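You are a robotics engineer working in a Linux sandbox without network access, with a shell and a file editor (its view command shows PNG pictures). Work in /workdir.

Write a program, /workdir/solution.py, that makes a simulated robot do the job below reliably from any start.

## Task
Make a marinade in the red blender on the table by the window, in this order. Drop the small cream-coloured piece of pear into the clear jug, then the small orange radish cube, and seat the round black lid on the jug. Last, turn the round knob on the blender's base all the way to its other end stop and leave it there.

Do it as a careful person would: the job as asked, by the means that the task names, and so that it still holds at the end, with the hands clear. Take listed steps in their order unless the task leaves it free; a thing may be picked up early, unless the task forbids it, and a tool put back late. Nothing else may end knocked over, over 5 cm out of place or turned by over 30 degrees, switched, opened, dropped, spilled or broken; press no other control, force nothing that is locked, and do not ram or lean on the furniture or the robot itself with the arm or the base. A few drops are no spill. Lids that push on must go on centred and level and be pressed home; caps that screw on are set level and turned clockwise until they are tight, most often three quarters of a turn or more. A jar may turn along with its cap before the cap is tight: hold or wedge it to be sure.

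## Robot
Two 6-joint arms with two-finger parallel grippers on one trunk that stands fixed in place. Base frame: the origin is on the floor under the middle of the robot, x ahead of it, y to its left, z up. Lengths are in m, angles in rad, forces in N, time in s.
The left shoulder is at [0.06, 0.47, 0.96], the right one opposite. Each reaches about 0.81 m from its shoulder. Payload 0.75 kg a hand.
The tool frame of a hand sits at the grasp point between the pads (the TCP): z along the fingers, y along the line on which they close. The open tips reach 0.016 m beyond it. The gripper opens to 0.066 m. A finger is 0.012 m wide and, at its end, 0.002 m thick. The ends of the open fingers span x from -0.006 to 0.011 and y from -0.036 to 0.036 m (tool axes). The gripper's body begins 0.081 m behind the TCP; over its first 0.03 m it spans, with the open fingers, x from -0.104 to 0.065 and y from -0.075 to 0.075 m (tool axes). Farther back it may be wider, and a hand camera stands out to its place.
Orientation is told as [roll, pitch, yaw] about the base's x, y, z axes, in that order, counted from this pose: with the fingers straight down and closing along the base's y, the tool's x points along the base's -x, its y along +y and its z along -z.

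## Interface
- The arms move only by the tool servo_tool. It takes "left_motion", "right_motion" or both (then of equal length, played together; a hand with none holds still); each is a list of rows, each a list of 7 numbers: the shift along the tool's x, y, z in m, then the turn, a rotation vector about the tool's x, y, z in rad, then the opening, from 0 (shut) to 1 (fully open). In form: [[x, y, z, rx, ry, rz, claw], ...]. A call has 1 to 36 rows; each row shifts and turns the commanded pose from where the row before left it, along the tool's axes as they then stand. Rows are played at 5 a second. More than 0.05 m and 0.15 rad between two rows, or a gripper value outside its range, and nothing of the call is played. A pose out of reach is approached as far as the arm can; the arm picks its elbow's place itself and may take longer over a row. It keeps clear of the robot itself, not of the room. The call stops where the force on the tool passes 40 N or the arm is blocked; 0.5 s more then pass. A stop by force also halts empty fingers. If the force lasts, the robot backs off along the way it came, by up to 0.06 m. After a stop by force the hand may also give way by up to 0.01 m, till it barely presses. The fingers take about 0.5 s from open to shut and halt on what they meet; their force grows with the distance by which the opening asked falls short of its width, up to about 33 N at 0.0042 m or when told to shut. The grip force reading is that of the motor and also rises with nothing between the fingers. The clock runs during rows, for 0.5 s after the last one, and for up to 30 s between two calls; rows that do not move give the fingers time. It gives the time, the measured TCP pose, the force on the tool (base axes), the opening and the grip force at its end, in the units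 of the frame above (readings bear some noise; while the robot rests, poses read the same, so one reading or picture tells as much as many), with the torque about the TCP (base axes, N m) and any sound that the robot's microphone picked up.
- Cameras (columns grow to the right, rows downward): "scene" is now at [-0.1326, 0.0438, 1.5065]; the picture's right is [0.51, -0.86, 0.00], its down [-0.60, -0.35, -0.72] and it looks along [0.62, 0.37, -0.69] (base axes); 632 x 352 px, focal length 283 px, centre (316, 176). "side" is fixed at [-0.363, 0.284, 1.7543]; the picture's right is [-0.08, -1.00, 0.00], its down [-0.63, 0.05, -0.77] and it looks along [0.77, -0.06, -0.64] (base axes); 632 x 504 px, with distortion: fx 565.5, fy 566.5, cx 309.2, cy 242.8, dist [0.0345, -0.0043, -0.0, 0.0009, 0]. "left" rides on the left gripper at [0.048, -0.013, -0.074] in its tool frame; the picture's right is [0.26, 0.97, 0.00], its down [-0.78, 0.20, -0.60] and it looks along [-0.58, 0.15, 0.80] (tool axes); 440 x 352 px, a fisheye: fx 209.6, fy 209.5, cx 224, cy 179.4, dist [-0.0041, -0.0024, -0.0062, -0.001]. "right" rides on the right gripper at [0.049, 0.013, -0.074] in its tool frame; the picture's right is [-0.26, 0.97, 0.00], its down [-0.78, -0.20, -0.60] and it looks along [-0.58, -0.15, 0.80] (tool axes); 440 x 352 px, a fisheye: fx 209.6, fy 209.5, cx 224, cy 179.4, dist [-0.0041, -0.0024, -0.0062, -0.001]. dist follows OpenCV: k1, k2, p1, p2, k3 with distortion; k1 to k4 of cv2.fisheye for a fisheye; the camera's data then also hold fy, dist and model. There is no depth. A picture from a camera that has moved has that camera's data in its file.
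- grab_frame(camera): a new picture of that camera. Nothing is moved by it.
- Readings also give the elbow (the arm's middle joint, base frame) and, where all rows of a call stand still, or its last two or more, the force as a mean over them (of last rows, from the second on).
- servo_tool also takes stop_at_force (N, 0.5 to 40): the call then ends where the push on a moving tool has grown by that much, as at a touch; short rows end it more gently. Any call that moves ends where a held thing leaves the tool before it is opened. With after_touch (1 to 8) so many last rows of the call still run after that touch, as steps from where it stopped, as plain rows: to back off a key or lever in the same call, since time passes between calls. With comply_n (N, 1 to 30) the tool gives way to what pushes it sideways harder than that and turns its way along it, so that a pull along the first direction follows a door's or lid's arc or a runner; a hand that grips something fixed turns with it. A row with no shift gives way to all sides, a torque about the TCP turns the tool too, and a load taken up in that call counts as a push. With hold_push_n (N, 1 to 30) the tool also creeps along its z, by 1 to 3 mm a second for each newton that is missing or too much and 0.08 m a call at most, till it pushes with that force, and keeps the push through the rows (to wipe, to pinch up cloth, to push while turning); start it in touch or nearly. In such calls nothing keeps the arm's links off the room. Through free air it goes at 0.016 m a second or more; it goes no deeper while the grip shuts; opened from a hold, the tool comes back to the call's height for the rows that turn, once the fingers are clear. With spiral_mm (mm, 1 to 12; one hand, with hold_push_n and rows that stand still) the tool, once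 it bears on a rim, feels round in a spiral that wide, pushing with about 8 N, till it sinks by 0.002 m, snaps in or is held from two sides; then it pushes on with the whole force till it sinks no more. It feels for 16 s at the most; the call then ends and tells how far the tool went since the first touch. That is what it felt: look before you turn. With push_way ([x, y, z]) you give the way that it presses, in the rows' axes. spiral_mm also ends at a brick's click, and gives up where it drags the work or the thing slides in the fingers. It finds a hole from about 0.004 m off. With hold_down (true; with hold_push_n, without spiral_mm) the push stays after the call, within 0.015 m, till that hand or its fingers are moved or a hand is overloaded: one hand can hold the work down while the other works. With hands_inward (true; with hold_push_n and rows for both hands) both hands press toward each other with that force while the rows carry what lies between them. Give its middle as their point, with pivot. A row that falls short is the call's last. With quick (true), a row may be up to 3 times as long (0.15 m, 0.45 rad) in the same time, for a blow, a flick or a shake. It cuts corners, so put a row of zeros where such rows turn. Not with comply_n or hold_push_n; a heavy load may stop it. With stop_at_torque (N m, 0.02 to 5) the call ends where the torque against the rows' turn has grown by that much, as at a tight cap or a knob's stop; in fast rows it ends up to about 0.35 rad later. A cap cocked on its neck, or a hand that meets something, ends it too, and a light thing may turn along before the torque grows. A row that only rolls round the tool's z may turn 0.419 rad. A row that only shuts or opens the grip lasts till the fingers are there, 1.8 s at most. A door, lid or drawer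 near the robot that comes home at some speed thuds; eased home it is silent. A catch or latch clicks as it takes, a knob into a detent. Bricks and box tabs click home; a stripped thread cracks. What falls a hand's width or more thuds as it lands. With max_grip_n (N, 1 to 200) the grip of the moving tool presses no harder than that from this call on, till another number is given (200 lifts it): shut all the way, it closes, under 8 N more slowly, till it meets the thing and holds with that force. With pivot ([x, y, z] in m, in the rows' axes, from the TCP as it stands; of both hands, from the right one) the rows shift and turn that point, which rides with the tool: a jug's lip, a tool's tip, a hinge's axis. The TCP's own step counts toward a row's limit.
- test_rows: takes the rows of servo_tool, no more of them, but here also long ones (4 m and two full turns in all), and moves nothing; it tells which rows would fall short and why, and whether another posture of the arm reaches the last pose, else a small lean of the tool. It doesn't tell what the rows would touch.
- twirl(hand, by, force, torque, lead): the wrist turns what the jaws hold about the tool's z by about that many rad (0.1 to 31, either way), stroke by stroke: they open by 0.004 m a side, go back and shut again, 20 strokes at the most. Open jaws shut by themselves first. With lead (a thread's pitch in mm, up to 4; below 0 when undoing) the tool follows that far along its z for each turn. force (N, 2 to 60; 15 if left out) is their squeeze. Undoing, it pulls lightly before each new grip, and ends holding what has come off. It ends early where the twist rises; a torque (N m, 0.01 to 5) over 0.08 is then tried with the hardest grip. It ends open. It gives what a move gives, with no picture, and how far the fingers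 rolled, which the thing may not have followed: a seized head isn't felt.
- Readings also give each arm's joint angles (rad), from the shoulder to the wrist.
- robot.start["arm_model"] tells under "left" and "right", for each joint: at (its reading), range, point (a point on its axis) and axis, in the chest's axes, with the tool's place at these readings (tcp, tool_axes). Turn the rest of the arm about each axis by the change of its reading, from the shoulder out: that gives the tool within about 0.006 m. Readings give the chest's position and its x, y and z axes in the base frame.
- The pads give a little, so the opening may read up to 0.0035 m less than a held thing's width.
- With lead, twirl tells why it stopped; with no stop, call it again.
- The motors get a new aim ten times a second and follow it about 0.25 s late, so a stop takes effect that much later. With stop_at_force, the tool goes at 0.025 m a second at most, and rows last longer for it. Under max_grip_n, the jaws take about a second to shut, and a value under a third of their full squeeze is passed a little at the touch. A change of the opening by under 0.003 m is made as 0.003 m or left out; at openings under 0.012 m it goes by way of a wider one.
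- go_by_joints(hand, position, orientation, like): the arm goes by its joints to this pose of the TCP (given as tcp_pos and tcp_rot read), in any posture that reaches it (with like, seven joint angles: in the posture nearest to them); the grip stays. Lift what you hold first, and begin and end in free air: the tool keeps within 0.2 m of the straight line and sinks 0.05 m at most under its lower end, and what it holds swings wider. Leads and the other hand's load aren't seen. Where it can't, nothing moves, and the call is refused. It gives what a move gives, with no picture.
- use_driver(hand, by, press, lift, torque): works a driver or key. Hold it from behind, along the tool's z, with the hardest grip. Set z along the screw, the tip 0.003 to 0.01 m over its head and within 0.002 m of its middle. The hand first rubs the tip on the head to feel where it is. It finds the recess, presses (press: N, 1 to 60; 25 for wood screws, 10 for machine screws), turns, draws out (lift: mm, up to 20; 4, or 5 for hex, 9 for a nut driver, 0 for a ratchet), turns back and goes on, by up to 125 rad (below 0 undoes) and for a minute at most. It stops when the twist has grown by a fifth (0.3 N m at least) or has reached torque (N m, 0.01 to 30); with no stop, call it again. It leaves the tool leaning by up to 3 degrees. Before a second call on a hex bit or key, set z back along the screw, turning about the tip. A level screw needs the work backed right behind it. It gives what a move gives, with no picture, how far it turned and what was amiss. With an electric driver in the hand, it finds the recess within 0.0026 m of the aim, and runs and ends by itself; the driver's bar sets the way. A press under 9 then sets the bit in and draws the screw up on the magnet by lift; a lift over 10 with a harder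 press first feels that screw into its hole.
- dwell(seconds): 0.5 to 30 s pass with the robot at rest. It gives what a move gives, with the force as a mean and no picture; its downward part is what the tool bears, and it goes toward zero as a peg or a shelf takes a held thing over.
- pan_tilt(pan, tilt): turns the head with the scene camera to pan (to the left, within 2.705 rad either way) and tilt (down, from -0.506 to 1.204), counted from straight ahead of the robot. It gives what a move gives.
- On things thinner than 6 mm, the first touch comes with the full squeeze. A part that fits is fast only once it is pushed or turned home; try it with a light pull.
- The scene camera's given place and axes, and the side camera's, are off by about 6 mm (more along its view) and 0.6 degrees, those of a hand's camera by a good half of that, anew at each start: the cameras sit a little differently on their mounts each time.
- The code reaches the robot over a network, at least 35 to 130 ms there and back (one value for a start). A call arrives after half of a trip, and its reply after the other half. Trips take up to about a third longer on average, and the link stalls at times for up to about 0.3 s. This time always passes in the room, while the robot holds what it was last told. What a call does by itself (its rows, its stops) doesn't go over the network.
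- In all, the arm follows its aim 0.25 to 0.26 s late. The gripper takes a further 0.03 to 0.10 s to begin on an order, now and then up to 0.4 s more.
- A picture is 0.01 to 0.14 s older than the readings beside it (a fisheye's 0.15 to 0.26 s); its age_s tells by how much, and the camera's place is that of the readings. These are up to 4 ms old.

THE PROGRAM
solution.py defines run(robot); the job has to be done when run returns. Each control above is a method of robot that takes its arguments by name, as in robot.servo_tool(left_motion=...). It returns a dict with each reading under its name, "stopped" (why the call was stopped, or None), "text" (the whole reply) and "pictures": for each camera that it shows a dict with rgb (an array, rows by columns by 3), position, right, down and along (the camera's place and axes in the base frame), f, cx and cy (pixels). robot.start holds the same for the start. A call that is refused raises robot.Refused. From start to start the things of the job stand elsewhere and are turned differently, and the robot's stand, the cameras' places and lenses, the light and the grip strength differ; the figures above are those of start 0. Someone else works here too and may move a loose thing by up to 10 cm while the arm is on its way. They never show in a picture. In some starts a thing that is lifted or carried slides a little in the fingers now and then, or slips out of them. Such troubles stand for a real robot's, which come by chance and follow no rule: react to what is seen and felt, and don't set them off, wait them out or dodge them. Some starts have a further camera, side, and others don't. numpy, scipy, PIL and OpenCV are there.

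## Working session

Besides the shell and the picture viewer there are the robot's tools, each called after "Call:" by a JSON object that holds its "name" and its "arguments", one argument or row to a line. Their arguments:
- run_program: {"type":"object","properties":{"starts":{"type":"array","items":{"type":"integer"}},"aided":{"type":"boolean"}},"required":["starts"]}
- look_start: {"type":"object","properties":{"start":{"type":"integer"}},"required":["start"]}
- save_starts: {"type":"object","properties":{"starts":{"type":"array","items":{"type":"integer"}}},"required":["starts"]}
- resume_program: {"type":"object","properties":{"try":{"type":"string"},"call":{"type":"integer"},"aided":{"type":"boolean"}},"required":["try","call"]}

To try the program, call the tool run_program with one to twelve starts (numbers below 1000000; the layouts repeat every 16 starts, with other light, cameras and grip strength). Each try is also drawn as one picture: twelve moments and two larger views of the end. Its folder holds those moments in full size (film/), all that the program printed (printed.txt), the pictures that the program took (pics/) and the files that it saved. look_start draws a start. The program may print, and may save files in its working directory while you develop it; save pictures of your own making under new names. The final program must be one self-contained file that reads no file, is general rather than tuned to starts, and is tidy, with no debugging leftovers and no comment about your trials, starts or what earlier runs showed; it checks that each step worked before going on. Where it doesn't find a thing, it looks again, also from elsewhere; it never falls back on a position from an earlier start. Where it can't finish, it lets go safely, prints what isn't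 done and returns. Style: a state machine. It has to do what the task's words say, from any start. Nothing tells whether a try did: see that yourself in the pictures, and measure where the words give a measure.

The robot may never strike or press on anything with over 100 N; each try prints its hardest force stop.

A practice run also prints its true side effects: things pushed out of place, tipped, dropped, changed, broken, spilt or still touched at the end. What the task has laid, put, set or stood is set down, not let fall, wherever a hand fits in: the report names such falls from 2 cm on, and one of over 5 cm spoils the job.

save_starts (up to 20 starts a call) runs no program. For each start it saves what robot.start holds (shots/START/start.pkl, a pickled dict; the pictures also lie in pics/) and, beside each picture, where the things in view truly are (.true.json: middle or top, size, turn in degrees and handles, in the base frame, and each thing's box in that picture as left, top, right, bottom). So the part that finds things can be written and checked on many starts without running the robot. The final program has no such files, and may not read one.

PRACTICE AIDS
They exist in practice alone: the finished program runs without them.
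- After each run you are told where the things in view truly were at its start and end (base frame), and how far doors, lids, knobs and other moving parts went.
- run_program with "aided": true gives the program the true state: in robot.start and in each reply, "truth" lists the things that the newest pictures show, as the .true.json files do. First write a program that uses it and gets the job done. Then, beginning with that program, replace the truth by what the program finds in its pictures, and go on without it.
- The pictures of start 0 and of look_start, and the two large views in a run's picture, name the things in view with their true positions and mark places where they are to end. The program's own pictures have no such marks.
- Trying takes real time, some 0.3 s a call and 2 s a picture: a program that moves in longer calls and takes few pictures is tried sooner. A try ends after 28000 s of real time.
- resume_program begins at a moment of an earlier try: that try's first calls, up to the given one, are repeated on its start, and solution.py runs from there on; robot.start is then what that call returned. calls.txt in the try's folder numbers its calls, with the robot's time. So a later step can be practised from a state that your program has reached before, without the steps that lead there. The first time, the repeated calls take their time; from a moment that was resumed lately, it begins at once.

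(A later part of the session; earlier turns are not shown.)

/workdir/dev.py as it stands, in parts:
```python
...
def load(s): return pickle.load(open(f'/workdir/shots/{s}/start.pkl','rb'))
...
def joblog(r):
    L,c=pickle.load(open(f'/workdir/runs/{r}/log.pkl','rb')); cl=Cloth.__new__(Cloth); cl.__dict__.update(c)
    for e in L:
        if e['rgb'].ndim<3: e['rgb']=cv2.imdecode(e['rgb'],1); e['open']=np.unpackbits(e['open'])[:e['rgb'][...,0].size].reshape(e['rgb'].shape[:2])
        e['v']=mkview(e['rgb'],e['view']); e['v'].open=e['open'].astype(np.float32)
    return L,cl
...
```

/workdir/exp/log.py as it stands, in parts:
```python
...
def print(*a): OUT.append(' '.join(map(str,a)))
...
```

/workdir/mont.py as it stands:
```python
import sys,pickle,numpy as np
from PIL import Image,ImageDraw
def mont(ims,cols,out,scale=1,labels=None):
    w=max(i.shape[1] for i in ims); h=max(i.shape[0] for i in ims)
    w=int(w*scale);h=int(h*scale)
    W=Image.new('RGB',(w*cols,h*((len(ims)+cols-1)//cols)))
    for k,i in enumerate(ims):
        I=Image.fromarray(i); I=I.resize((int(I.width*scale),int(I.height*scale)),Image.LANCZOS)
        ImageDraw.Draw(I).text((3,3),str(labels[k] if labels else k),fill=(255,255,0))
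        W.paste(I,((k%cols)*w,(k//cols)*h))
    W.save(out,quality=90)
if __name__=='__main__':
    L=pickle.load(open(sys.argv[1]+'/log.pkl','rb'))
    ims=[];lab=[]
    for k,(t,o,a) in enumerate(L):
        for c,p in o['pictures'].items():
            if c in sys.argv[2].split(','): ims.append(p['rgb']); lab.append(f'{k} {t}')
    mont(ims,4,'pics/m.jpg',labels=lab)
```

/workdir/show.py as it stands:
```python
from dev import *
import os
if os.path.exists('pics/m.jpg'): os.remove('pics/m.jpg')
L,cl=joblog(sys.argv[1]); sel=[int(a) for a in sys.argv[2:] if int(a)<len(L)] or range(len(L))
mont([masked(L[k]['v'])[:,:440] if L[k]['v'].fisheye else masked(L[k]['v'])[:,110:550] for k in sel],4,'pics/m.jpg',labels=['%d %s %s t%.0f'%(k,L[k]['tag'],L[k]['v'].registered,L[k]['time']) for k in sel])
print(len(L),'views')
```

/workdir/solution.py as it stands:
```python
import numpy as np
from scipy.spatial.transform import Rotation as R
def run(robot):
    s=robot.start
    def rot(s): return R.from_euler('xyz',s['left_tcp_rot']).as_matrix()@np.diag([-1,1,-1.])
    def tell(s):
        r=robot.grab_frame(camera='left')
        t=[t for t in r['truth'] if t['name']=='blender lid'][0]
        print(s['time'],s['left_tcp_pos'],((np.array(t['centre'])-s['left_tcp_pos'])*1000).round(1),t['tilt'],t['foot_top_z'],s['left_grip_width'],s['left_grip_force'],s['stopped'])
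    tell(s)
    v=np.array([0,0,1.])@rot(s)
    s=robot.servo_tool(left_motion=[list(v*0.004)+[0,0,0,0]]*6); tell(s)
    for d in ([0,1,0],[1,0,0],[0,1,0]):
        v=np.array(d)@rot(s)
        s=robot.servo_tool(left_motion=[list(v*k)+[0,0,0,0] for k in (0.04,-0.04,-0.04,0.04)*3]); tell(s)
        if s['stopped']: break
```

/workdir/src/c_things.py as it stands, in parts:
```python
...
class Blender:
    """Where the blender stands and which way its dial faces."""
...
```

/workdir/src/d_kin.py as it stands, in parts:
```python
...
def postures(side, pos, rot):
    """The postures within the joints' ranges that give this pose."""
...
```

```bash
cd /workdir; cat src/b_cloth.py; sed -n '110,$p' src/c_things.py
```

```text
class Cloth:
    """The grid of the tablecloth, to which pictures are registered."""

    REACH = 12

    def __init__(self, angle, origin, middle):
        self.angle = angle
        self.axes = turn(angle * UP)[:, :2]
        self.origin = at_height(origin, TABLE_Z)
        self.middle = at_height(middle, TABLE_Z)
        self.seen = np.zeros((0, 2))

    @classmethod
    def find(cls, view, middle):
        """The cloth around this place; the view's place over the floor plan fixes the frame."""
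        angles = np.radians(np.arange(-45, 45, 5))
        counts = [cls(a, middle, middle).phases(view)[2].sum() for a in angles]
        angle = np.angle(np.sum(np.square(counts) * np.exp(4j * angles))) / 4
        fit = cls(angle, middle, middle).register(view, np.diag([0.02, 0.02, 0.06, 0.05, 0.05, 0.015]) ** 2)
        if fit is None:
            return None
        placed = fit[0]
        slip = turn_of(placed.rot @ view.rot.T)[2]
        origin = view.pos + turn(-slip * UP) @ (at_height(middle, TABLE_Z) - placed.pos)
        return cls(angle - slip, origin, middle)

    def grid(self, around, reach, steps):
        """Points on the cloth, so many to a check, and their cloth coordinates in checks."""
        first = np.round((at_height(around, TABLE_Z) - self.origin) @ self.axes / CHECK)
        line = np.arange(-reach * steps, reach * steps + 1) / steps
        coords = first + np.stack(np.meshgrid(line, line, indexing="ij"), -1)
        return self.origin + coords * CHECK @ self.axes.T, coords

    def flattened(self, view, steps):
        """The cloth as seen from above: points, coordinates, brightness, where it shows, and a pixel's size."""
        red, green, blue = np.moveaxis(view.rgb, -1, 0)
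        plain = cv2.erode(view.open * (green > 20) * (red < 1.35 * green + 10), np.ones((3, 3)))
        points, coords = self.grid(self.middle, self.REACH, steps)
        pixels = view.project(points)
        footprint = norm(points - view.pos) * view.pixel_size(points) / (view.pos[2] - TABLE_Z)
        known = (sample(plain, pixels) > 0.99) & (footprint < CHECK / 4)
        return points, coords, sample(smooth((red + blue) / 2, 0.8), pixels), known, footprint

    def phases(self, view):
        """How far the stripes lie off their place, wherever both sets of them show clearly."""
        def box(a):
            return cv2.blur(a.astype(np.float32), (9, 9))

        points, coords, gray, known, footprint = self.flattened(view, 9)
        cover = box(known)
        detail = (gray - box(gray * known) / (cover + 1e-6)) * known
        waves = np.stack([box(detail * np.cos(2 * np.pi * c)) - 1j * box(detail * np.sin(2 * np.pi * c))
                          for c in np.moveaxis(coords, -1, 0)], -1)
        share = np.abs(waves) / (np.sqrt(np.abs(box(detail ** 2))) + 1.5)[..., None]
        clear = (cover > 0.97) & (share.min(-1) > 0.27) & (norm(share) > 0.52)
        return points[::3, ::3], np.angle(waves[::3, ::3]), clear[::3, ::3], footprint[::3, ::3]

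    def extend(self, view):
        """Takes note of where a registered view shows the table's top."""
        points, phase, clear, _ = self.phases(view)
        top = cv2.erode((clear & (np.abs(phase).max(-1) < 0.6)).astype(np.uint8), np.ones((2, 2))) > 0
        self.seen = np.unique(np.vstack([self.seen, np.round((points[top] - self.origin) @ self.axes, 3)]), axis=0)

    def margin(self, points):
        """How far these points lie within the edges of the table, as far as it has been seen."""
        low, high = np.percentile(self.seen, [0.5, 99.5], axis=0)
        coords = (points - self.origin) @ self.axes
        return np.minimum(coords - low, high - coords).min(-1)

    def slopes(self, view, points):
        """How the stripes seem to move at these points as the camera turns and shifts."""
        reach = points - view.pos
        shift = self.axes.T - (reach @ self.axes / reach[..., 2:])[..., None] * UP
        return np.concatenate([np.cross(reach[..., None, :], shift), shift], -1)

    def stripe_spacing(self, view):
        """Differences between neighbours, which give the turn with no doubt about whole checks."""
        points, phase, clear, footprint = self.phases(view)
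        slope = self.slopes(view, points)
        parts = [((slope[a] - slope[b])[clear[a] & clear[b]].reshape(-1, 6),
                  wrap(phase[a] - phase[b])[clear[a] & clear[b]].ravel() * CHECK / (2 * np.pi),
                  np.hypot(0.0007, 0.4 * footprint[a][clear[a] & clear[b]]).repeat(2))
                 for a, b in ((np.s_[2:], np.s_[:-2]), (np.s_[:, 2:], np.s_[:, :-2]))]
        return [np.concatenate(part) for part in zip(*parts)] + [np.zeros(6)]

    def stripe_places(self, view):
        points, phase, clear, footprint = self.phases(view)
        noise = np.hypot(0.0007, 0.4 * footprint[clear])
        common = np.angle((np.exp(1j * phase[clear]) / noise[:, None]).sum(0))
        offset = (wrap(phase[clear] - common) + common) * CHECK / (2 * np.pi)
        return (self.slopes(view, points[clear]).reshape(-1, 6), offset.ravel(), noise.repeat(2),
                np.append(np.zeros(3), self.axes @ common * CHECK / (2 * np.pi)))

    def stripe_edges(self, view):
        """Where the edge of a stripe lies within each half check."""
        half, strip = 10, 5
        points, _, gray, known, footprint = self.flattened(view, 2 * half)
        parts = []
        for axis in (0, 1):
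            spots, level, shown, size = (np.swapaxes(a, 0, axis) for a in (points, gray, known, footprint))
            shape = (len(level) // half, half, len(level) // strip, strip)
            fall = -np.diff(level[:, :-1], axis=0).reshape(shape).mean(-1) * (-1) ** np.arange(shape[0])[:, None, None]
            steep = np.maximum(fall, 1e-3) ** 3
            offset = -np.einsum("ijk,j->ik", steep, np.arange(half) - half / 2 + 0.5) / steep.sum(1) * CHECK / (2 * half)
            drop = fall.sum(1)
            good = shown[:-1, :-1].reshape(shape).all((1, 3)) & (drop > 6) & (drop > 0.6 * np.abs(fall).sum(1))
            good &= cv2.blur(good.astype(np.float32), (5, 3)) > 0.5
            middles = np.s_[half // 2::half, strip // 2::strip]
            parts.append((self.slopes(view, spots[middles][good])[:, axis], offset[good],
                          np.hypot(0.0005, 0.3 * size[middles][good]) * np.hypot(1, 15 / drop[good])))
        return [np.concatenate(part) for part in zip(*parts)] + [np.zeros(6)]

    def register(self, view, covariance):
        """The view as the cloth places it, and the covariance of its turn and shift; or None."""
        prior = np.linalg.inv(covariance)
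        change, placed = np.zeros(6), view
        rough = [self.stripe_spacing] * 3 if covariance[:3, :3].trace() > 0.04 ** 2 else []
        for measure in rough + [self.stripe_places] * 2 + [self.stripe_edges] * 4:
            slope, offset, noise, step = measure(placed)
            if len(offset) < 40:
                if rough or measure == self.stripe_edges:
                    return None
                continue
            for _ in range(6):
                misfit = np.abs(offset - slope @ step) / noise
                weight = (1 + (misfit / max(1.5, 2.5 * np.median(misfit))) ** 2) ** -2 / noise ** 2 / 9
                firmness = (slope.T * weight) @ slope + prior
                step = np.linalg.solve(firmness, (slope.T * weight) @ offset - prior @ change)
            placed = placed.placed(placed.pos + step[3:], turn(step[:3]) @ placed.rot)
            change = np.concatenate([turn_of(placed.rot @ view.rot.T), placed.pos - view.pos])
        if np.median(misfit) > 1.5 or change @ prior @ change > 25:
            return None
        placed.registered = True
        return placed, np.linalg.inv(firmness)


# ---------------------------------------------------------------------------------------------
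# Fitting known shapes to edges
# ---------------------------------------------------------------------------------------------
def outline(view, points, count):
    """Evenly spread points on the silhouette of a convex solid, and its outward normals."""
    ahead = unit(points.mean(0) - view.pos)
    right = unit(np.cross(view.rot[:, 1], ahead))
    reach = points - view.pos
    flat = np.stack([reach @ right, reach @ np.cross(ahead, right)], -1) / np.maximum(reach @ ahead, 1e-3)[:, None]
    order = cv2.convexHull(flat.astype(np.float32), returnPoints=False)[:, 0]
    order = np.append(order, order[0])
    length = np.concatenate([[0], np.cumsum(norm(np.diff(view.project(points[order]), axis=0)))])
    marks = np.linspace(0, length[-1], count, endpoint=False)
    chosen = np.stack([np.interp(marks, length, points[order, k]) for k in range(3)], -1)
    pixels = view.project(chosen)
    along = unit(np.roll(pixels, -1, 0) - np.roll(pixels, 1, 0))
    normals = np.stack([along[:, 1], -along[:, 0]], -1)
    return chosen, normals * np.sign(np.sum(normals * (pixels - pixels.mean(0))))


def edges(view, image, points, normals, reach):
    """Where along each normal, within reach (pixels), the image falls most steeply, and how.

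    In an image of several channels, any change counts as a fall.
    """
    line = np.arange(-np.ceil(reach) - 1.5, np.ceil(reach) + 1.6, 0.5)
    pixels = view.project(points)[:, None] + line[:, None] * normals[:, None]
    values = sample(image, pixels)
    fall = values[:, :-4] - values[:, 4:]
    fall = norm(fall) if fall.ndim == 3 else fall
    line = line[2:-2]
    best = 1 + np.argmax((fall * np.exp(-0.3 * (line / reach) ** 2))[:, 1:-1], axis=1)
    before, peak, after = (fall[np.arange(len(best)), best + k] for k in (-1, 0, 1))
    offset = line[best] + 0.25 * np.clip((before - after) / np.minimum(before - 2 * peak + after, -1e-6), -2, 2)
    seen = (sample(view.open, pixels).min(1) > 0.99) & (peak >= np.maximum(before, after))
    return offset, peak * seen, sample(view.open, pixels)[:, len(line) // 2 + 2] > 0.99


def fit_edges(contours, guess, spread, reaches, contrast):
    """Fits a shape's parameters to edges.

    contours(parameters) lists (view, image, points, normals, slopes), where slopes tells how the
    points move with the parameters. reaches (m) narrows the search from round to round.
    Gives the parameters, their covariance and the share of the visible outline that agrees.
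    """
    value = np.array(guess, float)
    prior = np.diag(1 / np.square(spread))
    for reach in reaches:
        rows, offsets, weights, windows, visible = [], [], [], [], 0
        for view, image, points, normals, slopes in contours(value):
            if len(points) == 0:
                continue
            window = max(1.5, reach / np.median(view.pixel_size(points)))
            offset, strength, shown = edges(view, image, points, normals, window)
            moved = view.project(points[:, None] + 1e-5 * slopes) - view.project(points)[:, None]
            rows.append(np.einsum("nki,ni->nk", moved, normals) / 1e-5)
            offsets.append(offset)
            weights.append(np.clip(2 * strength / contrast - 1, 0, 1))
            windows.append(np.full(len(points), max(0.6, window / 4)))
            visible += shown.sum()
        if visible < 8:
            return value, np.linalg.inv(prior), 0.0
        rows, offsets, weights, windows = map(np.concatenate, (rows, offsets, weights, windows))
        step = np.zeros(len(value))
        for slack in (4, 2, 1, 1, 1):
            misfit = (offsets - rows @ step) / windows
            weight = weights * (1 + (misfit / slack) ** 2) ** -2 / windows ** 2 / 2
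            firmness = (rows.T * weight) @ rows + prior
            step = np.linalg.solve(firmness, (rows.T * weight) @ offsets - prior @ (value - guess))
        value += step
    return value, np.linalg.inv(firmness), float(np.sum(weights * (np.abs(misfit) < 2)) / visible)


def redness(view):
    red, green, blue = np.moveaxis(smooth(view.rgb, 0.6), -1, 0)
    return (red - np.maximum(green, blue)) / 100



        def contours(value, with_disc):
            blender = cls(value[:2], value[2])
            for view, image in zip(views, images):
                points, normals = outline(view, blender.foot + base, 100)
                lateral = unit(np.cross(UP, blender.foot - view.pos))
                inward = -((points - blender.foot) @ lateral / 0.085)[:, None] * lateral
                slopes = np.stack(np.broadcast_arrays((1, 0, 0), (0, 1, 0), 0, inward), 1)
                yield view, image, points + value[3] * inward, normals, slopes
                if with_disc and unit(view.pos - blender.disc) @ blender.outward > 0.3:
                    points, normals = outline(view, blender.disc_points(), 48)
                    slopes = np.stack(np.broadcast_arrays((1, 0, 0), (0, 1, 0), np.cross(UP, points - blender.foot), 0), 1)
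                    yield view, -image, points, normals, slopes

        reaches = [r for r in (0.04, 0.02, 0.01, 0.005) if r <= reach]
        value = fit_edges(lambda v: contours(v, False), (*foot[:2], 0, 0.001), (reach, reach, 1, 0.001), reaches, 0.12)[0]
        angles = np.radians(np.arange(0, 360, 3)) if facing is None else facing + np.radians([0, 3, -3, 6, -6, 9, -9])
        value[2] = max(angles, key=lambda a: sum(cls(value[:2], a).disc_contrast(*pair) for pair in zip(views, images)))
        value, _, agree = fit_edges(lambda v: contours(v, True), value, (0.005, 0.005, 0.05, 0.001), (0.005, 0.003, 0.003), 0.12)
        return cls(value[:2], value[2]), agree

    def disc_points(self):
        rim = self.DISC_RADIUS * circle(self.outward, 48)
        sunk = (rim @ heading(self.facing + np.pi / 2)) ** 2 / (2 * self.DISC_REACH)
        return self.disc + np.concatenate([rim, rim - sunk[:, None] * self.outward])

    def disc_contrast(self, view, image):
        """How much redder it is round the dial's black disc than on it."""
        if unit(view.pos - self.disc) @ self.outward < 0.15:
            return 0.0
        rim = circle(self.outward, 24)
        points = self.disc + np.stack([0.03 * rim, 0.043 * rim - 0.008 * self.outward])
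        inner, outer = sample(np.clip(image, 0, 0.3), view.project(points))
        return np.sum((outer - inner) * view.shows(points[0]) * view.shows(points[1]))

    def shows_in(self, view):
        return view.shows(self.foot + rings(BASE_PROFILE, 12)).mean() > 0.6

    def agreement(self, view):
        """How much of the base's outline the view shows where it should be, in per cent."""
        points, normals = outline(view, self.foot + rings(BASE_PROFILE), 100)
        strength = edges(view, redness(view), points, normals, 0.008 / view.pixel_size(self.foot))[1]
        return np.sum(strength > 0.1)

    def dial_angle(self, view):
        """How far the bar on the dial is turned clockwise from upright, and how clearly it shows (1 at best)."""
        right = unit(np.cross(UP, self.outward))
        across, along = np.mgrid[-24:25, -24:25] * 0.0006
        points = self.disc + 0.022 * self.outward + across[..., None] * right + along[..., None] * np.cross(self.outward, right)
        pixels = view.project(points)
        slope = np.gradient(smooth(sample(np.sqrt(view.rgb.mean(-1) + 10), pixels), 1.0))
        slope = (slope[0] - 1j * slope[1]) * (sample(view.open, pixels) > 0.99) * (np.hypot(across, along) < 0.012)
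        grain = np.sum(slope ** 2) / (np.sum(np.abs(slope) ** 2) + 1e-9)
        return (np.angle(grain) / 2 + 0.5) % np.pi - 0.5, np.abs(grain)

    def floor_warmth(self, view):
        """A map of how much redder than blue the floor of the jug looks; NaN where it is hidden."""
        across, along = np.mgrid[-10:11, -10:11] * 0.005
        pixels = view.project(self.foot + np.stack(np.broadcast_arrays(across, along, 0.187), -1))
        warmth = sample(smooth(view.rgb[..., 0] - view.rgb[..., 2], 1.3), pixels)
        return np.where((sample(view.open, pixels) > 0.99) & (np.hypot(across, along) < 0.046), warmth, np.nan)

    def hide(self, view):
        for profile in (BASE_PROFILE + (0.002, 0), JUG_PROFILE):
            view.hide(self.foot + rings(profile, 24), 1)
        view.hide_balls([self.disc + 0.014 * self.outward], [0.024])


# ---------------------------------------------------------------------------------------------
# The lid
# ---------------------------------------------------------------------------------------------
def blackness(view):
    """High on black things, and low alike on the white, the green and the shaded parts of the cloth."""
    _, green, blue = np.moveaxis(np.log(smooth(view.rgb, 0.6) + 20), -1, 0)
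    return -green - 2.5 * (green - blue)


def find_lid(view, cloth):
    """The foot of the lid on the table, and how well it shows (1 at best)."""
    steps, radius, height = 10, LID_PROFILE[1, 0], 0.018
    image = blackness(view)
    points = cloth.grid(cloth.middle, cloth.REACH, steps)[0]
    pixels = view.project(points + height * UP)
    level = sample(image, pixels)
    slope = np.array(np.gradient(smooth(level, 0.7) - 0.7 * smooth(level, 3)))
    slope *= (sample(view.open, pixels) > 0.99) / np.hypot(np.hypot(*slope), 0.05)
    closure = -np.gradient(slope[0], axis=0) - np.gradient(slope[1], axis=1)
    size = radius * steps / CHECK
    disc = np.clip(size + 0.5 - np.hypot(*np.mgrid[-20:21, -20:21]), 0, 1) / (2 * np.pi * size)
    fit = cv2.filter2D(closure, -1, disc) * (cloth.margin(points) > 0)
    around = heading(np.arange(72) * np.pi / 36)

    def contours(value):
        rim = at_height(value, TABLE_Z + height) + value[2] * around
        normals = unit(view.project(rim + 0.001 * around) - view.project(rim))
        yield view, image, rim, normals, np.stack(np.broadcast_arrays((1, 0, 0), (0, 1, 0), around), 1)

    peaks = fit == cv2.dilate(fit, np.ones((7, 7)))
    fits = [fit_edges(contours, (*first[:2], radius), (0.01, 0.01, 0.001), (0.008, 0.004, 0.003), 0.12)
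            for first in points[peaks][np.argsort(-fit[peaks])[:3]]]
    value, _, agree = max(fits, key=lambda result: result[2])
    return at_height(value, TABLE_Z), agree * np.sqrt(view.shows(at_height(value, TABLE_Z + height) + radius * around).mean())


def fit_raised_lid(views, foot, doubt=0.01):
    """The foot and the axis of the lid near this foot, and how well these views from the side agree.

    The dome mirrors the window, so the lid shows as a dark band at its near side, and as any
    change of colour at its far side.
    """
    images = [np.sqrt(smooth(view.rgb, 0.6) + 10) for view in views]

    def contours(value):
        axis = unit(UP + (value[3], value[4], 0))
        around = circle(axis, 90)
        for view, image in zip(views, images):
            dark = -image.mean(-1)
            facing = around @ unit(np.cross(axis, np.cross(view.pos - value[:3], axis)))
            for (radius, height), part, cue, way in ((LID_PROFILE[0], facing > 0.5, dark, 1), (LID_PROFILE[2], facing > 0.4, dark, -1),
                                                     (LID_PROFILE[2], facing < 0.1, image / np.sqrt(3), 1)):
                spokes = radius * around[part] + (height - 0.015) * axis
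                points = value[:3] + spokes
                along = unit(view.project(points + 0.001 * np.cross(axis, around[part])) - view.project(points))
                normals = way * np.stack([-along[:, 1], along[:, 0]], -1)
                slopes = np.broadcast_arrays(*np.eye(3), np.cross((0, 1, 0), spokes), np.cross((-1, 0, 0), spokes))
                yield view, cue, points, normals, np.stack(slopes, 1)

    spread, reaches = doubt * np.array([1, 1, 1, 10, 10]), np.linspace(0.003 + doubt, 0.003, 4)
    value, _, agree = fit_edges(contours, (*(foot + 0.015 * UP), 0, 0), spread, reaches, 1.2)
    axis = unit(UP + (value[3], value[4], 0))
    return value[:3] - 0.015 * axis, axis, agree


def fit_held_lid(view, foot, axis):
    """The foot and the axis of the lid in the view of the hand that holds it, and how well that agrees."""
    image = np.sqrt((smooth(view.rgb, 0.8) + 10) / 3)
    body, knob = rings(LID_PROFILE[:3]) - KNOB_GRIP, rings([LID_PROFILE[3], LID_PROFILE[3] - (0, 0.009)]) - KNOB_GRIP

    def contours(value):
        rot = turn((value[3], value[4], 0))
        behind = view.placed(view.pos, view.rot)
        behind.hide(value[:3] + knob @ rot.T, 2)
        for seen, shape, count in ((behind, body, 150), (view, knob, 40)):
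            points, normals = outline(view, value[:3] + shape @ rot.T, count)
            spokes = points - value[:3]
            sharp = (shape is body) | (spokes @ rot[:, 2] > knob[:, 2].max() - 0.001)
            slopes = np.broadcast_arrays(*np.eye(3), np.cross((1, 0, 0), spokes), np.cross((0, 1, 0), spokes))
            yield seen, image, points[sharp], normals[sharp], np.stack(slopes, 1)[sharp]

    guess = (*(foot + KNOB_GRIP[2] * axis), *np.cross(UP, axis)[:2])
    value, _, agree = fit_edges(contours, guess, (0.005, 0.005, 0.005, 0.1, 0.1), (0.008, 0.005, 0.003, 0.002), 1.0)
    axis = turn((value[3], value[4], 0))[:, 2]
    return value[:3] - KNOB_GRIP[2] * axis, axis, agree
```

```bash
cd /workdir && cat build.py; python3 build.py exp/log.py
```

```text
import glob,sys
s=''.join(open(f).read() for f in sorted(glob.glob('/workdir/src/*.py')))
for t in sys.argv[1:]: s+='\n\n'+open(t).read()
open('/workdir/solution.py','w').write(s); compile(s,'solution.py','exec'); print(len(s.splitlines()),'lines')
1951 lines
```

Call:
{"name": "run_program", "arguments": {
  "starts": [124,140,113,114,117,119,121,122,123,127,125,120]
}}

```text
start 124: the program ran to its end; ended at 294 s after 173 calls; force stops 0; side effects: none; picture: runs/043_start124/film.png
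truly, at the start (base frame, m): pear piece middle [0.265, 0.507, 0.759], turned 8.0 degrees; blender jug middle [0.434, 0.48, 1.003], turned -84.0 degrees; radish cube middle [0.292, 0.398, 0.76], turned -161.0 degrees; blender lid middle [0.28, 0.807, 0.769], turned 28.0 degrees; blender speed dial middle [0.339, 0.495, 0.835], turned to 0.0 degrees (shut 0.0, open 120.0); blender middle [0.431, 0.505, 0.825], turned -84.0 degrees
truly, at the end (base frame, m): pear piece middle [0.433, 0.543, 0.94], turned 78.0 degrees; blender jug middle [0.433, 0.481, 1.003], turned -84.0 degrees; radish cube middle [0.458, 0.523, 0.937], turned -61.0 degrees; blender lid middle [0.433, 0.507, 1.112], turned -25.0 degrees; blender speed dial middle [0.339, 0.496, 0.835], turned to 120.0 degrees (shut 0.0, open 120.0)
truly, parts that move: blender speed dial turns from 0 (shut) to 120 (open) degrees: 0 at the start, 0 to 120 on the way, 120 at the end; blender drive turns from 0 (shut) to 180 (open) degrees: 0 at the start, 0 to 0 on the way, 0 at the end
S f p c d f p c d f P C A R K r t t t t k F
   !! short n: row 20 (row 20: the arm would meet the robot's body; short by 0.008 m and 0.052 rad) [-0.194, -
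The job is done.

start 140: the program ran to its end; ended at 455 s after 273 calls; force stops 0; side effects: none; picture: runs/043_start140/film.png
truly, at the start (base frame, m): pear piece middle [0.265, 0.507, 0.759], turned 8.0 degrees; blender jug middle [0.434, 0.48, 1.003], turned -84.0 degrees; radish cube middle [0.292, 0.398, 0.76], turned -161.0 degrees; blender lid middle [0.28, 0.807, 0.769], turned 28.0 degrees; blender speed dial middle [0.339, 0.495, 0.835], turned to 0.0 degrees (shut 0.0, open 120.0); blender middle [0.431, 0.505, 0.825], turned -84.0 degrees
truly, at the end (base frame, m): pear piece middle [0.464, 0.512, 0.936], turned -78.0 degrees; blender jug middle [0.432, 0.481, 1.003], turned -86.0 degrees; radish cube middle [0.435, 0.518, 0.942], turned -73.0 degrees; blender lid middle [0.432, 0.507, 1.112], turned -14.0 degrees; blender speed dial middle [0.338, 0.499, 0.835], turned to 85.2 degrees (shut 0.0, open 120.0)
truly, parts that move: blender speed dial turns from 0 (shut) to 120 (open) degrees: 0 at the start, 0 to 120 on the way, 85.2 at the end; blender drive turns from 0 (shut) to 180 (open) degrees: 0 at the start, 0 to 0 on the way, 0 at the end; window table call bell button slides from 0 (shut) to 2 (open) mm: -0 at the start, -0 to -0 on the way, -0 at the end
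S f p c d f p c d f P C A R K r t t t t k r t t k r t t k r t t give_up F
Not done: turn the knob to its other end stop

start 113: the program ran to its end; ended at 227 s after 155 calls; force stops 1, the hardest at 40 N; side effects: none; picture: runs/043_start113/film.png
truly, at the start (base frame, m): pear piece middle [0.365, 0.144, 0.759], turned 101.0 degrees; blender jug middle [0.573, 0.006, 1.003], turned -95.0 degrees; radish cube middle [0.34, -0.041, 0.76], turned 114.0 degrees; blender lid middle [0.543, 0.317, 0.769], turned 179.0 degrees; blender speed dial middle [0.483, 0.038, 0.835], turned to 0.0 degrees (shut 0.0, open 120.0)
truly, at the end (base frame, m): pear piece middle [0.588, 0.06, 0.938], turned -106.0 degrees; blender jug middle [0.573, 0.006, 1.003], turned -95.0 degrees; radish cube middle [0.548, 0.051, 0.935], turned -36.0 degrees; blender lid middle [0.574, 0.032, 1.112], turned 155.0 degrees; blender speed dial middle [0.483, 0.038, 0.835], turned to 120.0 degrees (shut 0.0, open 120.0)
truly, parts that move: blender speed dial turns from 0 (shut) to 120 (open) degrees: 0 at the start, 0 to 120 on the way, 120 at the end; blender drive turns from 0 (shut) to 180 (open) degrees: 0 at the start, 0 to 0 on the way, 0 at the end
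S f p c d f p c d f P C A R K r t t k F
   !! stopped servo_tool stopped in row 1 (left hand): the force on the tool passed its limit at 40 N (the rea
The job is done.

start 114: the program ran to its end; ended at 233 s after 147 calls; force stops 0; side effects: none; picture: runs/043_start114/film.png
truly, at the start (base frame, m): pear piece middle [0.294, 0.178, 0.759], turned -164.0 degrees; blender jug middle [0.515, 0.08, 1.003], turned -93.0 degrees; radish cube middle [0.352, 0.074, 0.76], turned 13.0 degrees; blender lid middle [0.493, 0.302, 0.769], turned -160.0 degrees; blender speed dial middle [0.424, 0.11, 0.835], turned to 0.0 degrees (shut 0.0, open 120.0)
truly, at the end (base frame, m): pear piece middle [0.544, 0.121, 0.938], turned 148.0 degrees; blender jug middle [0.515, 0.08, 1.003], turned -93.0 degrees; radish cube middle [0.544, 0.089, 0.937], turned -68.0 degrees; blender lid middle [0.515, 0.105, 1.112], turned -177.0 degrees; blender speed dial middle [0.424, 0.11, 0.835], turned to 120.0 degrees (shut 0.0, open 120.0)
truly, parts that move: blender speed dial turns from 0 (shut) to 120 (open) degrees: 0 at the start, 0 to 120 on the way, 120 at the end; blender drive turns from 0 (shut) to 180 (open) degrees: 0 at the start, 0 to 0 on the way, 0 at the end
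S f p c d f p c d f P C A R K r t t k F
The job is done.

start 117: the program ran to its end; ended at 287 s after 192 calls; force stops 0; side effects: none; picture: runs/043_start117/film.png
truly, at the start (base frame, m): pear piece middle [0.302, 0.121, 0.759], turned 3.0 degrees; blender jug middle [0.467, 0.098, 1.003], turned -83.0 degrees; radish cube middle [0.295, -0.03, 0.76], turned 129.0 degrees; blender lid middle [0.317, 0.335, 0.769], turned 89.0 degrees; blender speed dial middle [0.372, 0.113, 0.835], turned to 0.0 degrees (shut 0.0, open 120.0)
truly, at the end (base frame, m): pear piece middle [0.491, 0.143, 0.937], turned -53.0 degrees; blender jug middle [0.467, 0.098, 1.003], turned -84.0 degrees; radish cube middle [0.494, 0.108, 0.936], turned 154.0 degrees; blender lid middle [0.461, 0.124, 1.112], turned 77.0 degrees; blender speed dial middle [0.372, 0.113, 0.835], turned to 120.0 degrees (shut 0.0, open 120.0)
truly, parts that move: blender speed dial turns from 0 (shut) to 120 (open) degrees: 0 at the start, 0 to 120 on the way, 120 at the end; blender drive turns from 0 (shut) to 180 (open) degrees: 0 at the start, 0 to 0 on the way, 0 at the end
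S f p c d f p c d f P recover f P C A R K r t t k F
pick_lid: the fingers have missed the lid's handle
   !! settled 5.1 [-0.72  0.14  1.24  0.02  1.06 -0.02]
The job is done.

start 119: the program ran to its end; ended at 280 s after 177 calls; force stops 0; side effects: none; picture: runs/043_start119/film.png
truly, at the start (base frame, m): pear piece middle [0.297, 0.079, 0.759], turned 81.0 degrees; blender jug middle [0.584, 0.075, 1.003], turned -90.0 degrees; radish cube middle [0.357, -0.035, 0.76], turned 63.0 degrees; blender lid middle [0.336, 0.303, 0.769], turned -7.0 degrees; blender speed dial middle [0.491, 0.1, 0.835], turned to 0.0 degrees (shut 0.0, open 120.0)
truly, at the end (base frame, m): pear piece middle [0.605, 0.124, 0.938], turned -129.0 degrees; blender jug middle [0.584, 0.075, 1.003], turned -90.0 degrees; radish cube middle [0.599, 0.085, 0.941], turned 49.0 degrees; blender lid middle [0.584, 0.101, 1.112], turned -19.0 degrees; blender speed dial middle [0.491, 0.1, 0.835], turned to 120.0 degrees (shut 0.0, open 120.0)
truly, parts that move: blender speed dial turns from 0 (shut) to 120 (open) degrees: 0 at the start, 0 to 120 on the way, 120 at the end; blender drive turns from 0 (shut) to 180 (open) degrees: 0 at the start, 0 to 0 on the way, 0 at the end
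S f p c d f p c d f P recover f P C A R K r t t k F
   !! stopped servo_tool stopped in row 11 (left hand): the held thing left the tool; the commanded pose is no
pick_lid: the left hand has lost what it held
The job is done.

start 121: the program ran to its end; ended at 266 s after 174 calls; force stops 0; side effects: none; picture: runs/043_start121/film.png
truly, at the start (base frame, m): pear piece middle [0.346, 0.143, 0.759], turned 28.0 degrees; blender jug middle [0.552, 0.146, 1.003], turned -84.0 degrees; radish cube middle [0.366, -0.045, 0.76], turned -89.0 degrees; blender lid middle [0.309, 0.358, 0.769], turned -5.0 degrees; blender speed dial middle [0.457, 0.162, 0.835], turned to 0.0 degrees (shut 0.0, open 120.0)
truly, at the end (base frame, m): pear piece middle [0.576, 0.193, 0.937], turned 134.0 degrees; blender jug middle [0.552, 0.146, 1.003], turned -84.0 degrees; radish cube middle [0.584, 0.16, 0.936], turned 166.0 degrees; blender lid middle [0.549, 0.171, 1.112], turned -4.0 degrees; blender speed dial middle [0.457, 0.161, 0.835], turned to 120.0 degrees (shut 0.0, open 120.0)
truly, parts that move: blender speed dial turns from 0 (shut) to 120 (open) degrees: 0 at the start, 0 to 120 on the way, 120 at the end; blender drive turns from 0 (shut) to 180 (open) degrees: 0 at the start, 0 to 0 on the way, 0 at the end
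S f p c d f p c d f P recover f P C A R K r t t k F
The job is done.

start 122: the program ran to its end; ended at 228 s after 149 calls; force stops 0; side effects: none; picture: runs/043_start122/film.png
truly, at the start (base frame, m): pear piece middle [0.356, -0.001, 0.759], turned 73.0 degrees; blender jug middle [0.549, 0.084, 1.003], turned -92.0 degrees; radish cube middle [0.402, 0.185, 0.76], turned 128.0 degrees; blender lid middle [0.365, 0.319, 0.769], turned 102.0 degrees; blender speed dial middle [0.457, 0.112, 0.835], turned to 0.0 degrees (shut 0.0, open 120.0)
truly, at the end (base frame, m): pear piece middle [0.578, 0.089, 0.936], turned -125.0 degrees; blender jug middle [0.549, 0.084, 1.003], turned -92.0 degrees; radish cube middle [0.562, 0.106, 0.942], turned 145.0 degrees; blender lid middle [0.549, 0.111, 1.112], turned 93.0 degrees; blender speed dial middle [0.457, 0.112, 0.835], turned to 120.0 degrees (shut 0.0, open 120.0)
truly, parts that move: blender speed dial turns from 0 (shut) to 120 (open) degrees: 0 at the start, 0 to 120 on the way, 120 at the end; blender drive turns from 0 (shut) to 180 (open) degrees: 0 at the start, 0 to 60313 on the way, 60313 at the end
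S f p c d f p c d f P C A R K r t t k F
The job is done.

start 123: the program ran to its end; ended at 282 s after 180 calls; force stops 0; side effects: none; picture: runs/043_start123/film.png
truly, at the start (base frame, m): pear piece middle [0.273, 0.038, 0.759], turned 165.0 degrees; blender jug middle [0.5, 0.075, 1.003], turned -92.0 degrees; radish cube middle [0.309, -0.093, 0.76], turned -87.0 degrees; blender lid middle [0.409, 0.432, 0.769], turned -165.0 degrees; blender speed dial middle [0.409, 0.104, 0.835], turned to 0.0 degrees (shut 0.0, open 120.0)
truly, at the end (base frame, m): pear piece middle [0.528, 0.084, 0.936], turned 156.0 degrees; blender jug middle [0.5, 0.074, 1.003], turned -91.0 degrees; radish cube middle [0.486, 0.092, 0.941], turned -37.0 degrees; blender lid middle [0.501, 0.101, 1.112], turned -177.0 degrees; blender speed dial middle [0.408, 0.101, 0.835], turned to 120.0 degrees (shut 0.0, open 120.0)
truly, parts that move: blender speed dial turns from 0 (shut) to 120 (open) degrees: 0 at the start, 0 to 120 on the way, 120 at the end; blender drive turns from 0 (shut) to 180 (open) degrees: 0 at the start, 0 to 0 on the way, 0 at the end
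S f p c d f p c d f P recover f P C A R K r t t k F
The job is done.

start 127: the program ran to its end; ended at 243 s after 171 calls; force stops 0; side effects: none; picture: runs/043_start127/film.png
truly, at the start (base frame, m): pear piece middle [0.476, -0.32, 0.759], turned 166.0 degrees; blender jug middle [0.435, -0.571, 1.003], turned 175.0 degrees; radish cube middle [0.387, -0.304, 0.76], turned 160.0 degrees; blender lid middle [0.715, -0.434, 0.769], turned 87.0 degrees; blender speed dial middle [0.467, -0.48, 0.835], turned to 0.0 degrees (shut 0.0, open 120.0); blender middle [0.46, -0.573, 0.825], turned 175.0 degrees
truly, at the end (base frame, m): pear piece middle [0.491, -0.59, 0.941], turned -27.0 degrees; blender jug middle [0.435, -0.571, 1.003], turned 176.0 degrees; radish cube middle [0.488, -0.562, 0.936], turned 39.0 degrees; blender lid middle [0.46, -0.574, 1.112], turned 86.0 degrees; blender speed dial middle [0.467, -0.48, 0.835], turned to 120.0 degrees (shut 0.0, open 120.0); blender middle [0.46, -0.572, 0.825], turned 176.0 degrees
truly, parts that move: blender speed dial turns from 0 (shut) to 120 (open) degrees: 0 at the start, 0 to 120 on the way, 120 at the end; blender drive turns from 0 (shut) to 180 (open) degrees: 0 at the start, 0 to 0 on the way, 0 at the end
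S f p c d f p c d f P C A R K r t t t t k F
The job is done.

start 125: the program ran to its end; ended at 275 s after 168 calls; force stops 0; side effects: none; picture: runs/043_start125/film.png
truly, at the start (base frame, m): pear piece middle [0.314, 0.184, 0.759], turned -122.0 degrees; blender jug middle [0.433, 0.107, 1.003], turned -91.0 degrees; radish cube middle [0.301, 0.003, 0.76], turned -153.0 degrees; blender lid middle [0.363, 0.407, 0.769], turned -34.0 degrees; blender speed dial middle [0.341, 0.133, 0.835], turned to 0.0 degrees (shut 0.0, open 120.0)
truly, at the end (base frame, m): pear piece middle [0.466, 0.152, 0.94], turned 22.0 degrees; blender jug middle [0.433, 0.107, 1.003], turned -91.0 degrees; radish cube middle [0.463, 0.119, 0.937], turned -113.0 degrees; blender lid middle [0.432, 0.132, 1.112], turned -65.0 degrees; blender speed dial middle [0.341, 0.133, 0.835], turned to 120.0 degrees (shut 0.0, open 120.0)
truly, parts that move: blender speed dial turns from 0 (shut) to 120 (open) degrees: 0 at the start, 0 to 120 on the way, 120 at the end; blender drive turns from 0 (shut) to 180 (open) degrees: 0 at the start, 0 to 0 on the way, 0 at the end
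S f p f p c d f p c d f P C A R K r t t k F
The job is done.

start 120: the program ran to its end; ended at 237 s after 158 calls; force stops 0; side effects: none; picture: runs/043_start120/film.png
truly, at the start (base frame, m): pear piece middle [0.256, 0.281, 0.759], turned -82.0 degrees; blender jug middle [0.52, 0.206, 1.003], turned -83.0 degrees; radish cube middle [0.351, 0.026, 0.76], turned -39.0 degrees; blender lid middle [0.413, 0.534, 0.769], turned -54.0 degrees; blender speed dial middle [0.425, 0.219, 0.835], turned to 0.0 degrees (shut 0.0, open 120.0)
truly, at the end (base frame, m): pear piece middle [0.551, 0.229, 0.935], turned -95.0 degrees; blender jug middle [0.52, 0.206, 1.003], turned -83.0 degrees; radish cube middle [0.528, 0.237, 0.941], turned -4.0 degrees; blender lid middle [0.518, 0.231, 1.112], turned -92.0 degrees; blender speed dial middle [0.425, 0.219, 0.835], turned to 120.0 degrees (shut 0.0, open 120.0)
truly, parts that move: blender speed dial turns from 0 (shut) to 120 (open) degrees: 0 at the start, 0 to 120 on the way, 120 at the end; blender drive turns from 0 (shut) to 180 (open) degrees: 0 at the start, 0 to 101439 on the way, 101439 at the end; window table call bell button slides from 0 (shut) to 2 (open) mm: -0 at the start, -0 to -0 on the way, -0 at the end
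S f p c d f p c d f P C A R K r t t k F
The job is done.
```

```bash
cd /workdir; sed -n '/reach_dial/,$p' runs/043_start140/log.txt | cut -c1-150; sed -n '/reach_dial/,$p' runs/043_start124/log.txt | cut -c1-200;  sed -n '/reach_dial/,$p' runs/043_start127/log.txt | cut -c1-150; grep -B6 -A2 "missed" runs/043_start117/log.txt | cut -c1-150;  grep -B4 -A2 "stopped" runs/043_start113/log.txt | cut -c1-250
```

```text
reach_dial [dial] t196 v39 c133 left
   dial 5 clarity 0.60
   dial 6 clarity 0.69
turn_dial [dial] t230 v43 c150 left
   grip 0.0326 tilt 48
   dial 37 clarity 0.83
turn_dial [dial] t238 v44 c155 left
   grip 0.0328 tilt 48
   ~ 248.5 heard: click
   dial 69 clarity 0.89
turn_dial [dial] t251 v45 c161 left
   grip 0.0331 tilt 48
   dial 96 clarity 0.84
turn_dial [dial] t263 v46 c167 left
   grip 0.0334 tilt 48
   ~ 273.7 heard: click
   dial 117 clarity 0.83
check_dial [dial] t276 v47 c173 left
   dial 80 clarity 0.75
reach_dial [dial] t280 v48 c177 left
   dial 79 clarity 0.76
   dial 78 clarity 0.80
turn_dial [dial] t308 v52 c194 left
   grip 0.0326 tilt 48
   ~ 315.5 heard: click
   dial 117 clarity 0.81
turn_dial [dial] t316 v53 c199 left
   grip 0.0332 tilt 57
   dial 118 clarity 0.82
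check_dial [dial] t327 v54 c206 left
   dial 70 clarity 0.76
reach_dial [dial] t330 v55 c209 left
   dial 69 clarity 0.86
   dial 68 clarity 0.84
turn_dial [dial] t352 v59 c221 left
   grip 0.0328 tilt 48
   dial 99 clarity 0.81
turn_dial [dial] t360 v60 c226 left
   grip 0.0334 tilt 48
   ~ 370.2 heard: click
   dial 117 clarity 0.81
check_dial [dial] t372 v61 c232 left
   dial 74 clarity 0.77
reach_dial [dial] t376 v62 c235 left
   dial 70 clarity 0.61
   dial 69 clarity 0.67
   ~ 414.5 heard: click
turn_dial [dial] t416 v66 c255 left
   grip 0.0332 tilt 69
   dial 47 clarity 0.82
turn_dial [dial] t425 v67 c260 left
   grip 0.0332 tilt 69
   ~ 435.0 heard: click
   dial 84 clarity 0.88
give_up [dial] t438 v68 c266 left
finish [dial] t448 v68 c271 left
Not done: turn the knob to its other end stop
cpu 60 calls 273 blender ([426.1, 503.4], np.float64(184.7))
reach_dial [dial] t185 v35 c120 left
   !! short n: row 20 (row 20: the arm would meet the robot's body; short by 0.008 m and 0.052 rad) [-0.194, -1.417, 0.0, 2.772, 1.176, 0.899, -1.056]
   dial 1 clarity 0.67
   dial 3 clarity 0.68
turn_dial [dial] t227 v39 c141 left
   grip 0.0325 tilt 48
   dial 37 clarity 0.71
turn_dial [dial] t236 v40 c146 left
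   grip 0.0329 tilt 48
   ~ 247.6 heard: click
   unregistered 40 left read_dial
   dial 69 clarity 0.83
turn_dial [dial] t250 v41 c153 left
   grip 0.0325 tilt 48
   unregistered 41 left read_dial
   dial 97 clarity 0.76
turn_dial [dial] t262 v42 c159 left
   grip 0.0333 tilt 48
   ~ 272.7 heard: click
   unregistered 42 left read_dial
   dial 118 clarity 0.75
check_dial [dial] t275 v43 c165 left
   dial 120 clarity 0.81
finish [] t279 v45 c170 left
The job is done.
cpu 35 calls 173 blender ([421.3, 506.8], np.float64(186.5))
reach_dial [dial] t164 v35 c122 right
   dial 1 clarity 0.83
   dial 0 clarity 0.82
turn_dial [dial] t190 v39 c141 right
   grip 0.0322 tilt 67
   dial 36 clarity 0.74
turn_dial [dial] t199 v40 c146 right
   grip 0.0327 tilt 67
   ~ 208.4 heard: click
   dial 67 clarity 0.58
turn_dial [dial] t210 v41 c152 right
   grip 0.0329 tilt 67
   dial 113 clarity 0.56
turn_dial [dial] t223 v42 c158 right
   grip 0.0329 tilt 63
   ~ 230.3 heard: click
   dial 123 clarity 0.59
check_dial [dial] t232 v43 c164 right
   dial 121 clarity 0.91
finish [] t236 v45 c169 right
The job is done.
cpu 16 calls 171 blender ([457.6, -576.7], np.float64(85.7))
find [lid] t104 v19 c72 left
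   see lid at [320.4, 336.5] [(0.92, [1.3, 0.3])]
pick_lid [lid] t111 v21 c77 left
   lidfit 2 [-1.7, 0.9, -0.6] lean 1.4 0.55
   press short [1.4, 0.2, 0.9] F [4.0, -1.4, 8.7]
   grip 0.0 tilt 30
pick_lid: the fingers have missed the lid's handle
recover [lid] t126 v23 c87 left
   lidfit 1 [-2.3, -7.3, -6.8] lean 2.7 0.12
   press short [-0.1, -0.9, 1.0] F [-10.0, 1.4, 11.0]
   grip 0.0494 tilt 60
carry_lid [lid] t107 v23 c77 left
align_lid [lid] t117 v24 c81 left
   !! stopped servo_tool stopped in row 1 (left hand): the force on the tool passed its limit at 40 N (the readings are from after the stop); the commanded pose is now the measured one 118.1
   in hand: rel mouth [-1.7, 1.1, 23.3] lean [ 0.3 -0.4] held [36.9, -0.4, 29.1] tilt 60.5 elbow 0.68
   in hand: rel mouth [0.9, 1.1, 11.6] lean [ 0.  -0.2] held [36.9, -0.4, 29.1] tilt 60.5 elbow 0.75
```

```bash
cd /workdir && python3 show.py 043_start140 42 43 46 47 53 54 65 66 && python3 - <<'E'
from dev import *
class R: start=load(0)
for run,idx in(('043_start140',(42,43,44,45,46,47,53,54,65,66)),('043_start124',(38,42,43))):
  L,cl=joblog(run)[:2]
  for i in idx:
    e=L[i]; b=Blender(*e['blender']); (p,r),w=e['arms']['left']
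    print(i,e['tag'],((b.disc+0.004*b.outward-p)@r*1000).round(1),'axis in tool',(b.outward@r).round(2),w,[q.round(2) for q in postures('left',p-(-0.005,0,0),r)][:1], b.foot[:2])
E
```

```text
68 views
42 left read_dial [  8.1 -10.9  58. ] axis in tool [ 0.71 -0.   -0.71] 0.0496 [array([-0.48, -0.27,  2.8 ,  1.45,  0.7 , -1.62])] [0.4274 0.503 ]
43 left read_dial [-6.9  0.8 15.8] axis in tool [ 0.71 -0.   -0.7 ] 0.0505 [array([-0.69,  0.41,  2.65,  1.56,  1.2 , -1.79])] [0.4274 0.503 ]
44 left read_dial [-5.4  0.2 16. ] axis in tool [ 0.71  0.   -0.7 ] 0.0496 [array([-0.69,  0.42,  2.65,  1.56,  1.2 , -1.79])] [0.4274 0.503 ]
45 left read_dial [-6.   0.5 16.5] axis in tool [ 0.71 -0.   -0.7 ] 0.0496 [array([-0.69,  0.41,  2.65,  1.56,  1.2 , -1.78])] [0.4274 0.503 ]
46 left read_dial [-5.7  0.5 16.1] axis in tool [ 0.71 -0.   -0.7 ] 0.0504 [array([-0.69,  0.41,  2.65,  1.56,  1.2 , -1.79])] [0.4274 0.503 ]
47 left read_dial [  0.4 -22.2  51. ] axis in tool [ 0.71  0.   -0.7 ] 0.0504 [array([-0.81,  0.23,  2.67,  1.38,  1.23, -1.62])] [0.4274 0.503 ]
53 left read_dial [-4.  -0.4 17.3] axis in tool [ 0.7   0.   -0.71] 0.0497 [array([-0.69,  0.41,  2.67,  1.6 ,  1.2 , -1.81])] [0.428  0.5036]
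54 left read_dial [ -0.2 -22.1  50. ] axis in tool [ 0.71 -0.01 -0.71] 0.0497 [array([-0.8 ,  0.23,  2.69,  1.41,  1.23, -1.63])] [0.428  0.5036]
65 left read_dial [ 1.2 23.8 50.3] axis in tool [ 0.7   0.   -0.71] 0.0494 [array([ 0.99,  0.22,  2.7 , -1.41,  1.23,  1.64])] [0.4261 0.5034]
66 left read_dial [-6.3 -0.7 16.8] axis in tool [ 0.7  -0.   -0.71] 0.0503 [array([ 0.56, -0.  ,  2.82, -1.92,  0.68,  2.07])] [0.4261 0.5034]
38 left read_dial [  8.3 -11.2  56.8] axis in tool [ 0.71  0.   -0.71] 0.0497 [array([-0.48, -0.28,  2.83,  1.46,  0.7 , -1.63])] [0.4213 0.5068]
42 left read_dial [-6.6  0.6 16. ] axis in tool [ 0.71  0.   -0.71] 0.0504 [array([-0.7 ,  0.41,  2.68,  1.57,  1.2 , -1.82])] [0.4213 0.5068]
43 left read_dial [  1.3 -22.5  49.9] axis in tool [ 0.71 -0.   -0.71] 0.0504 [array([-0.82,  0.23,  2.69,  1.38,  1.23, -1.64])] [0.4213 0.5068]
```

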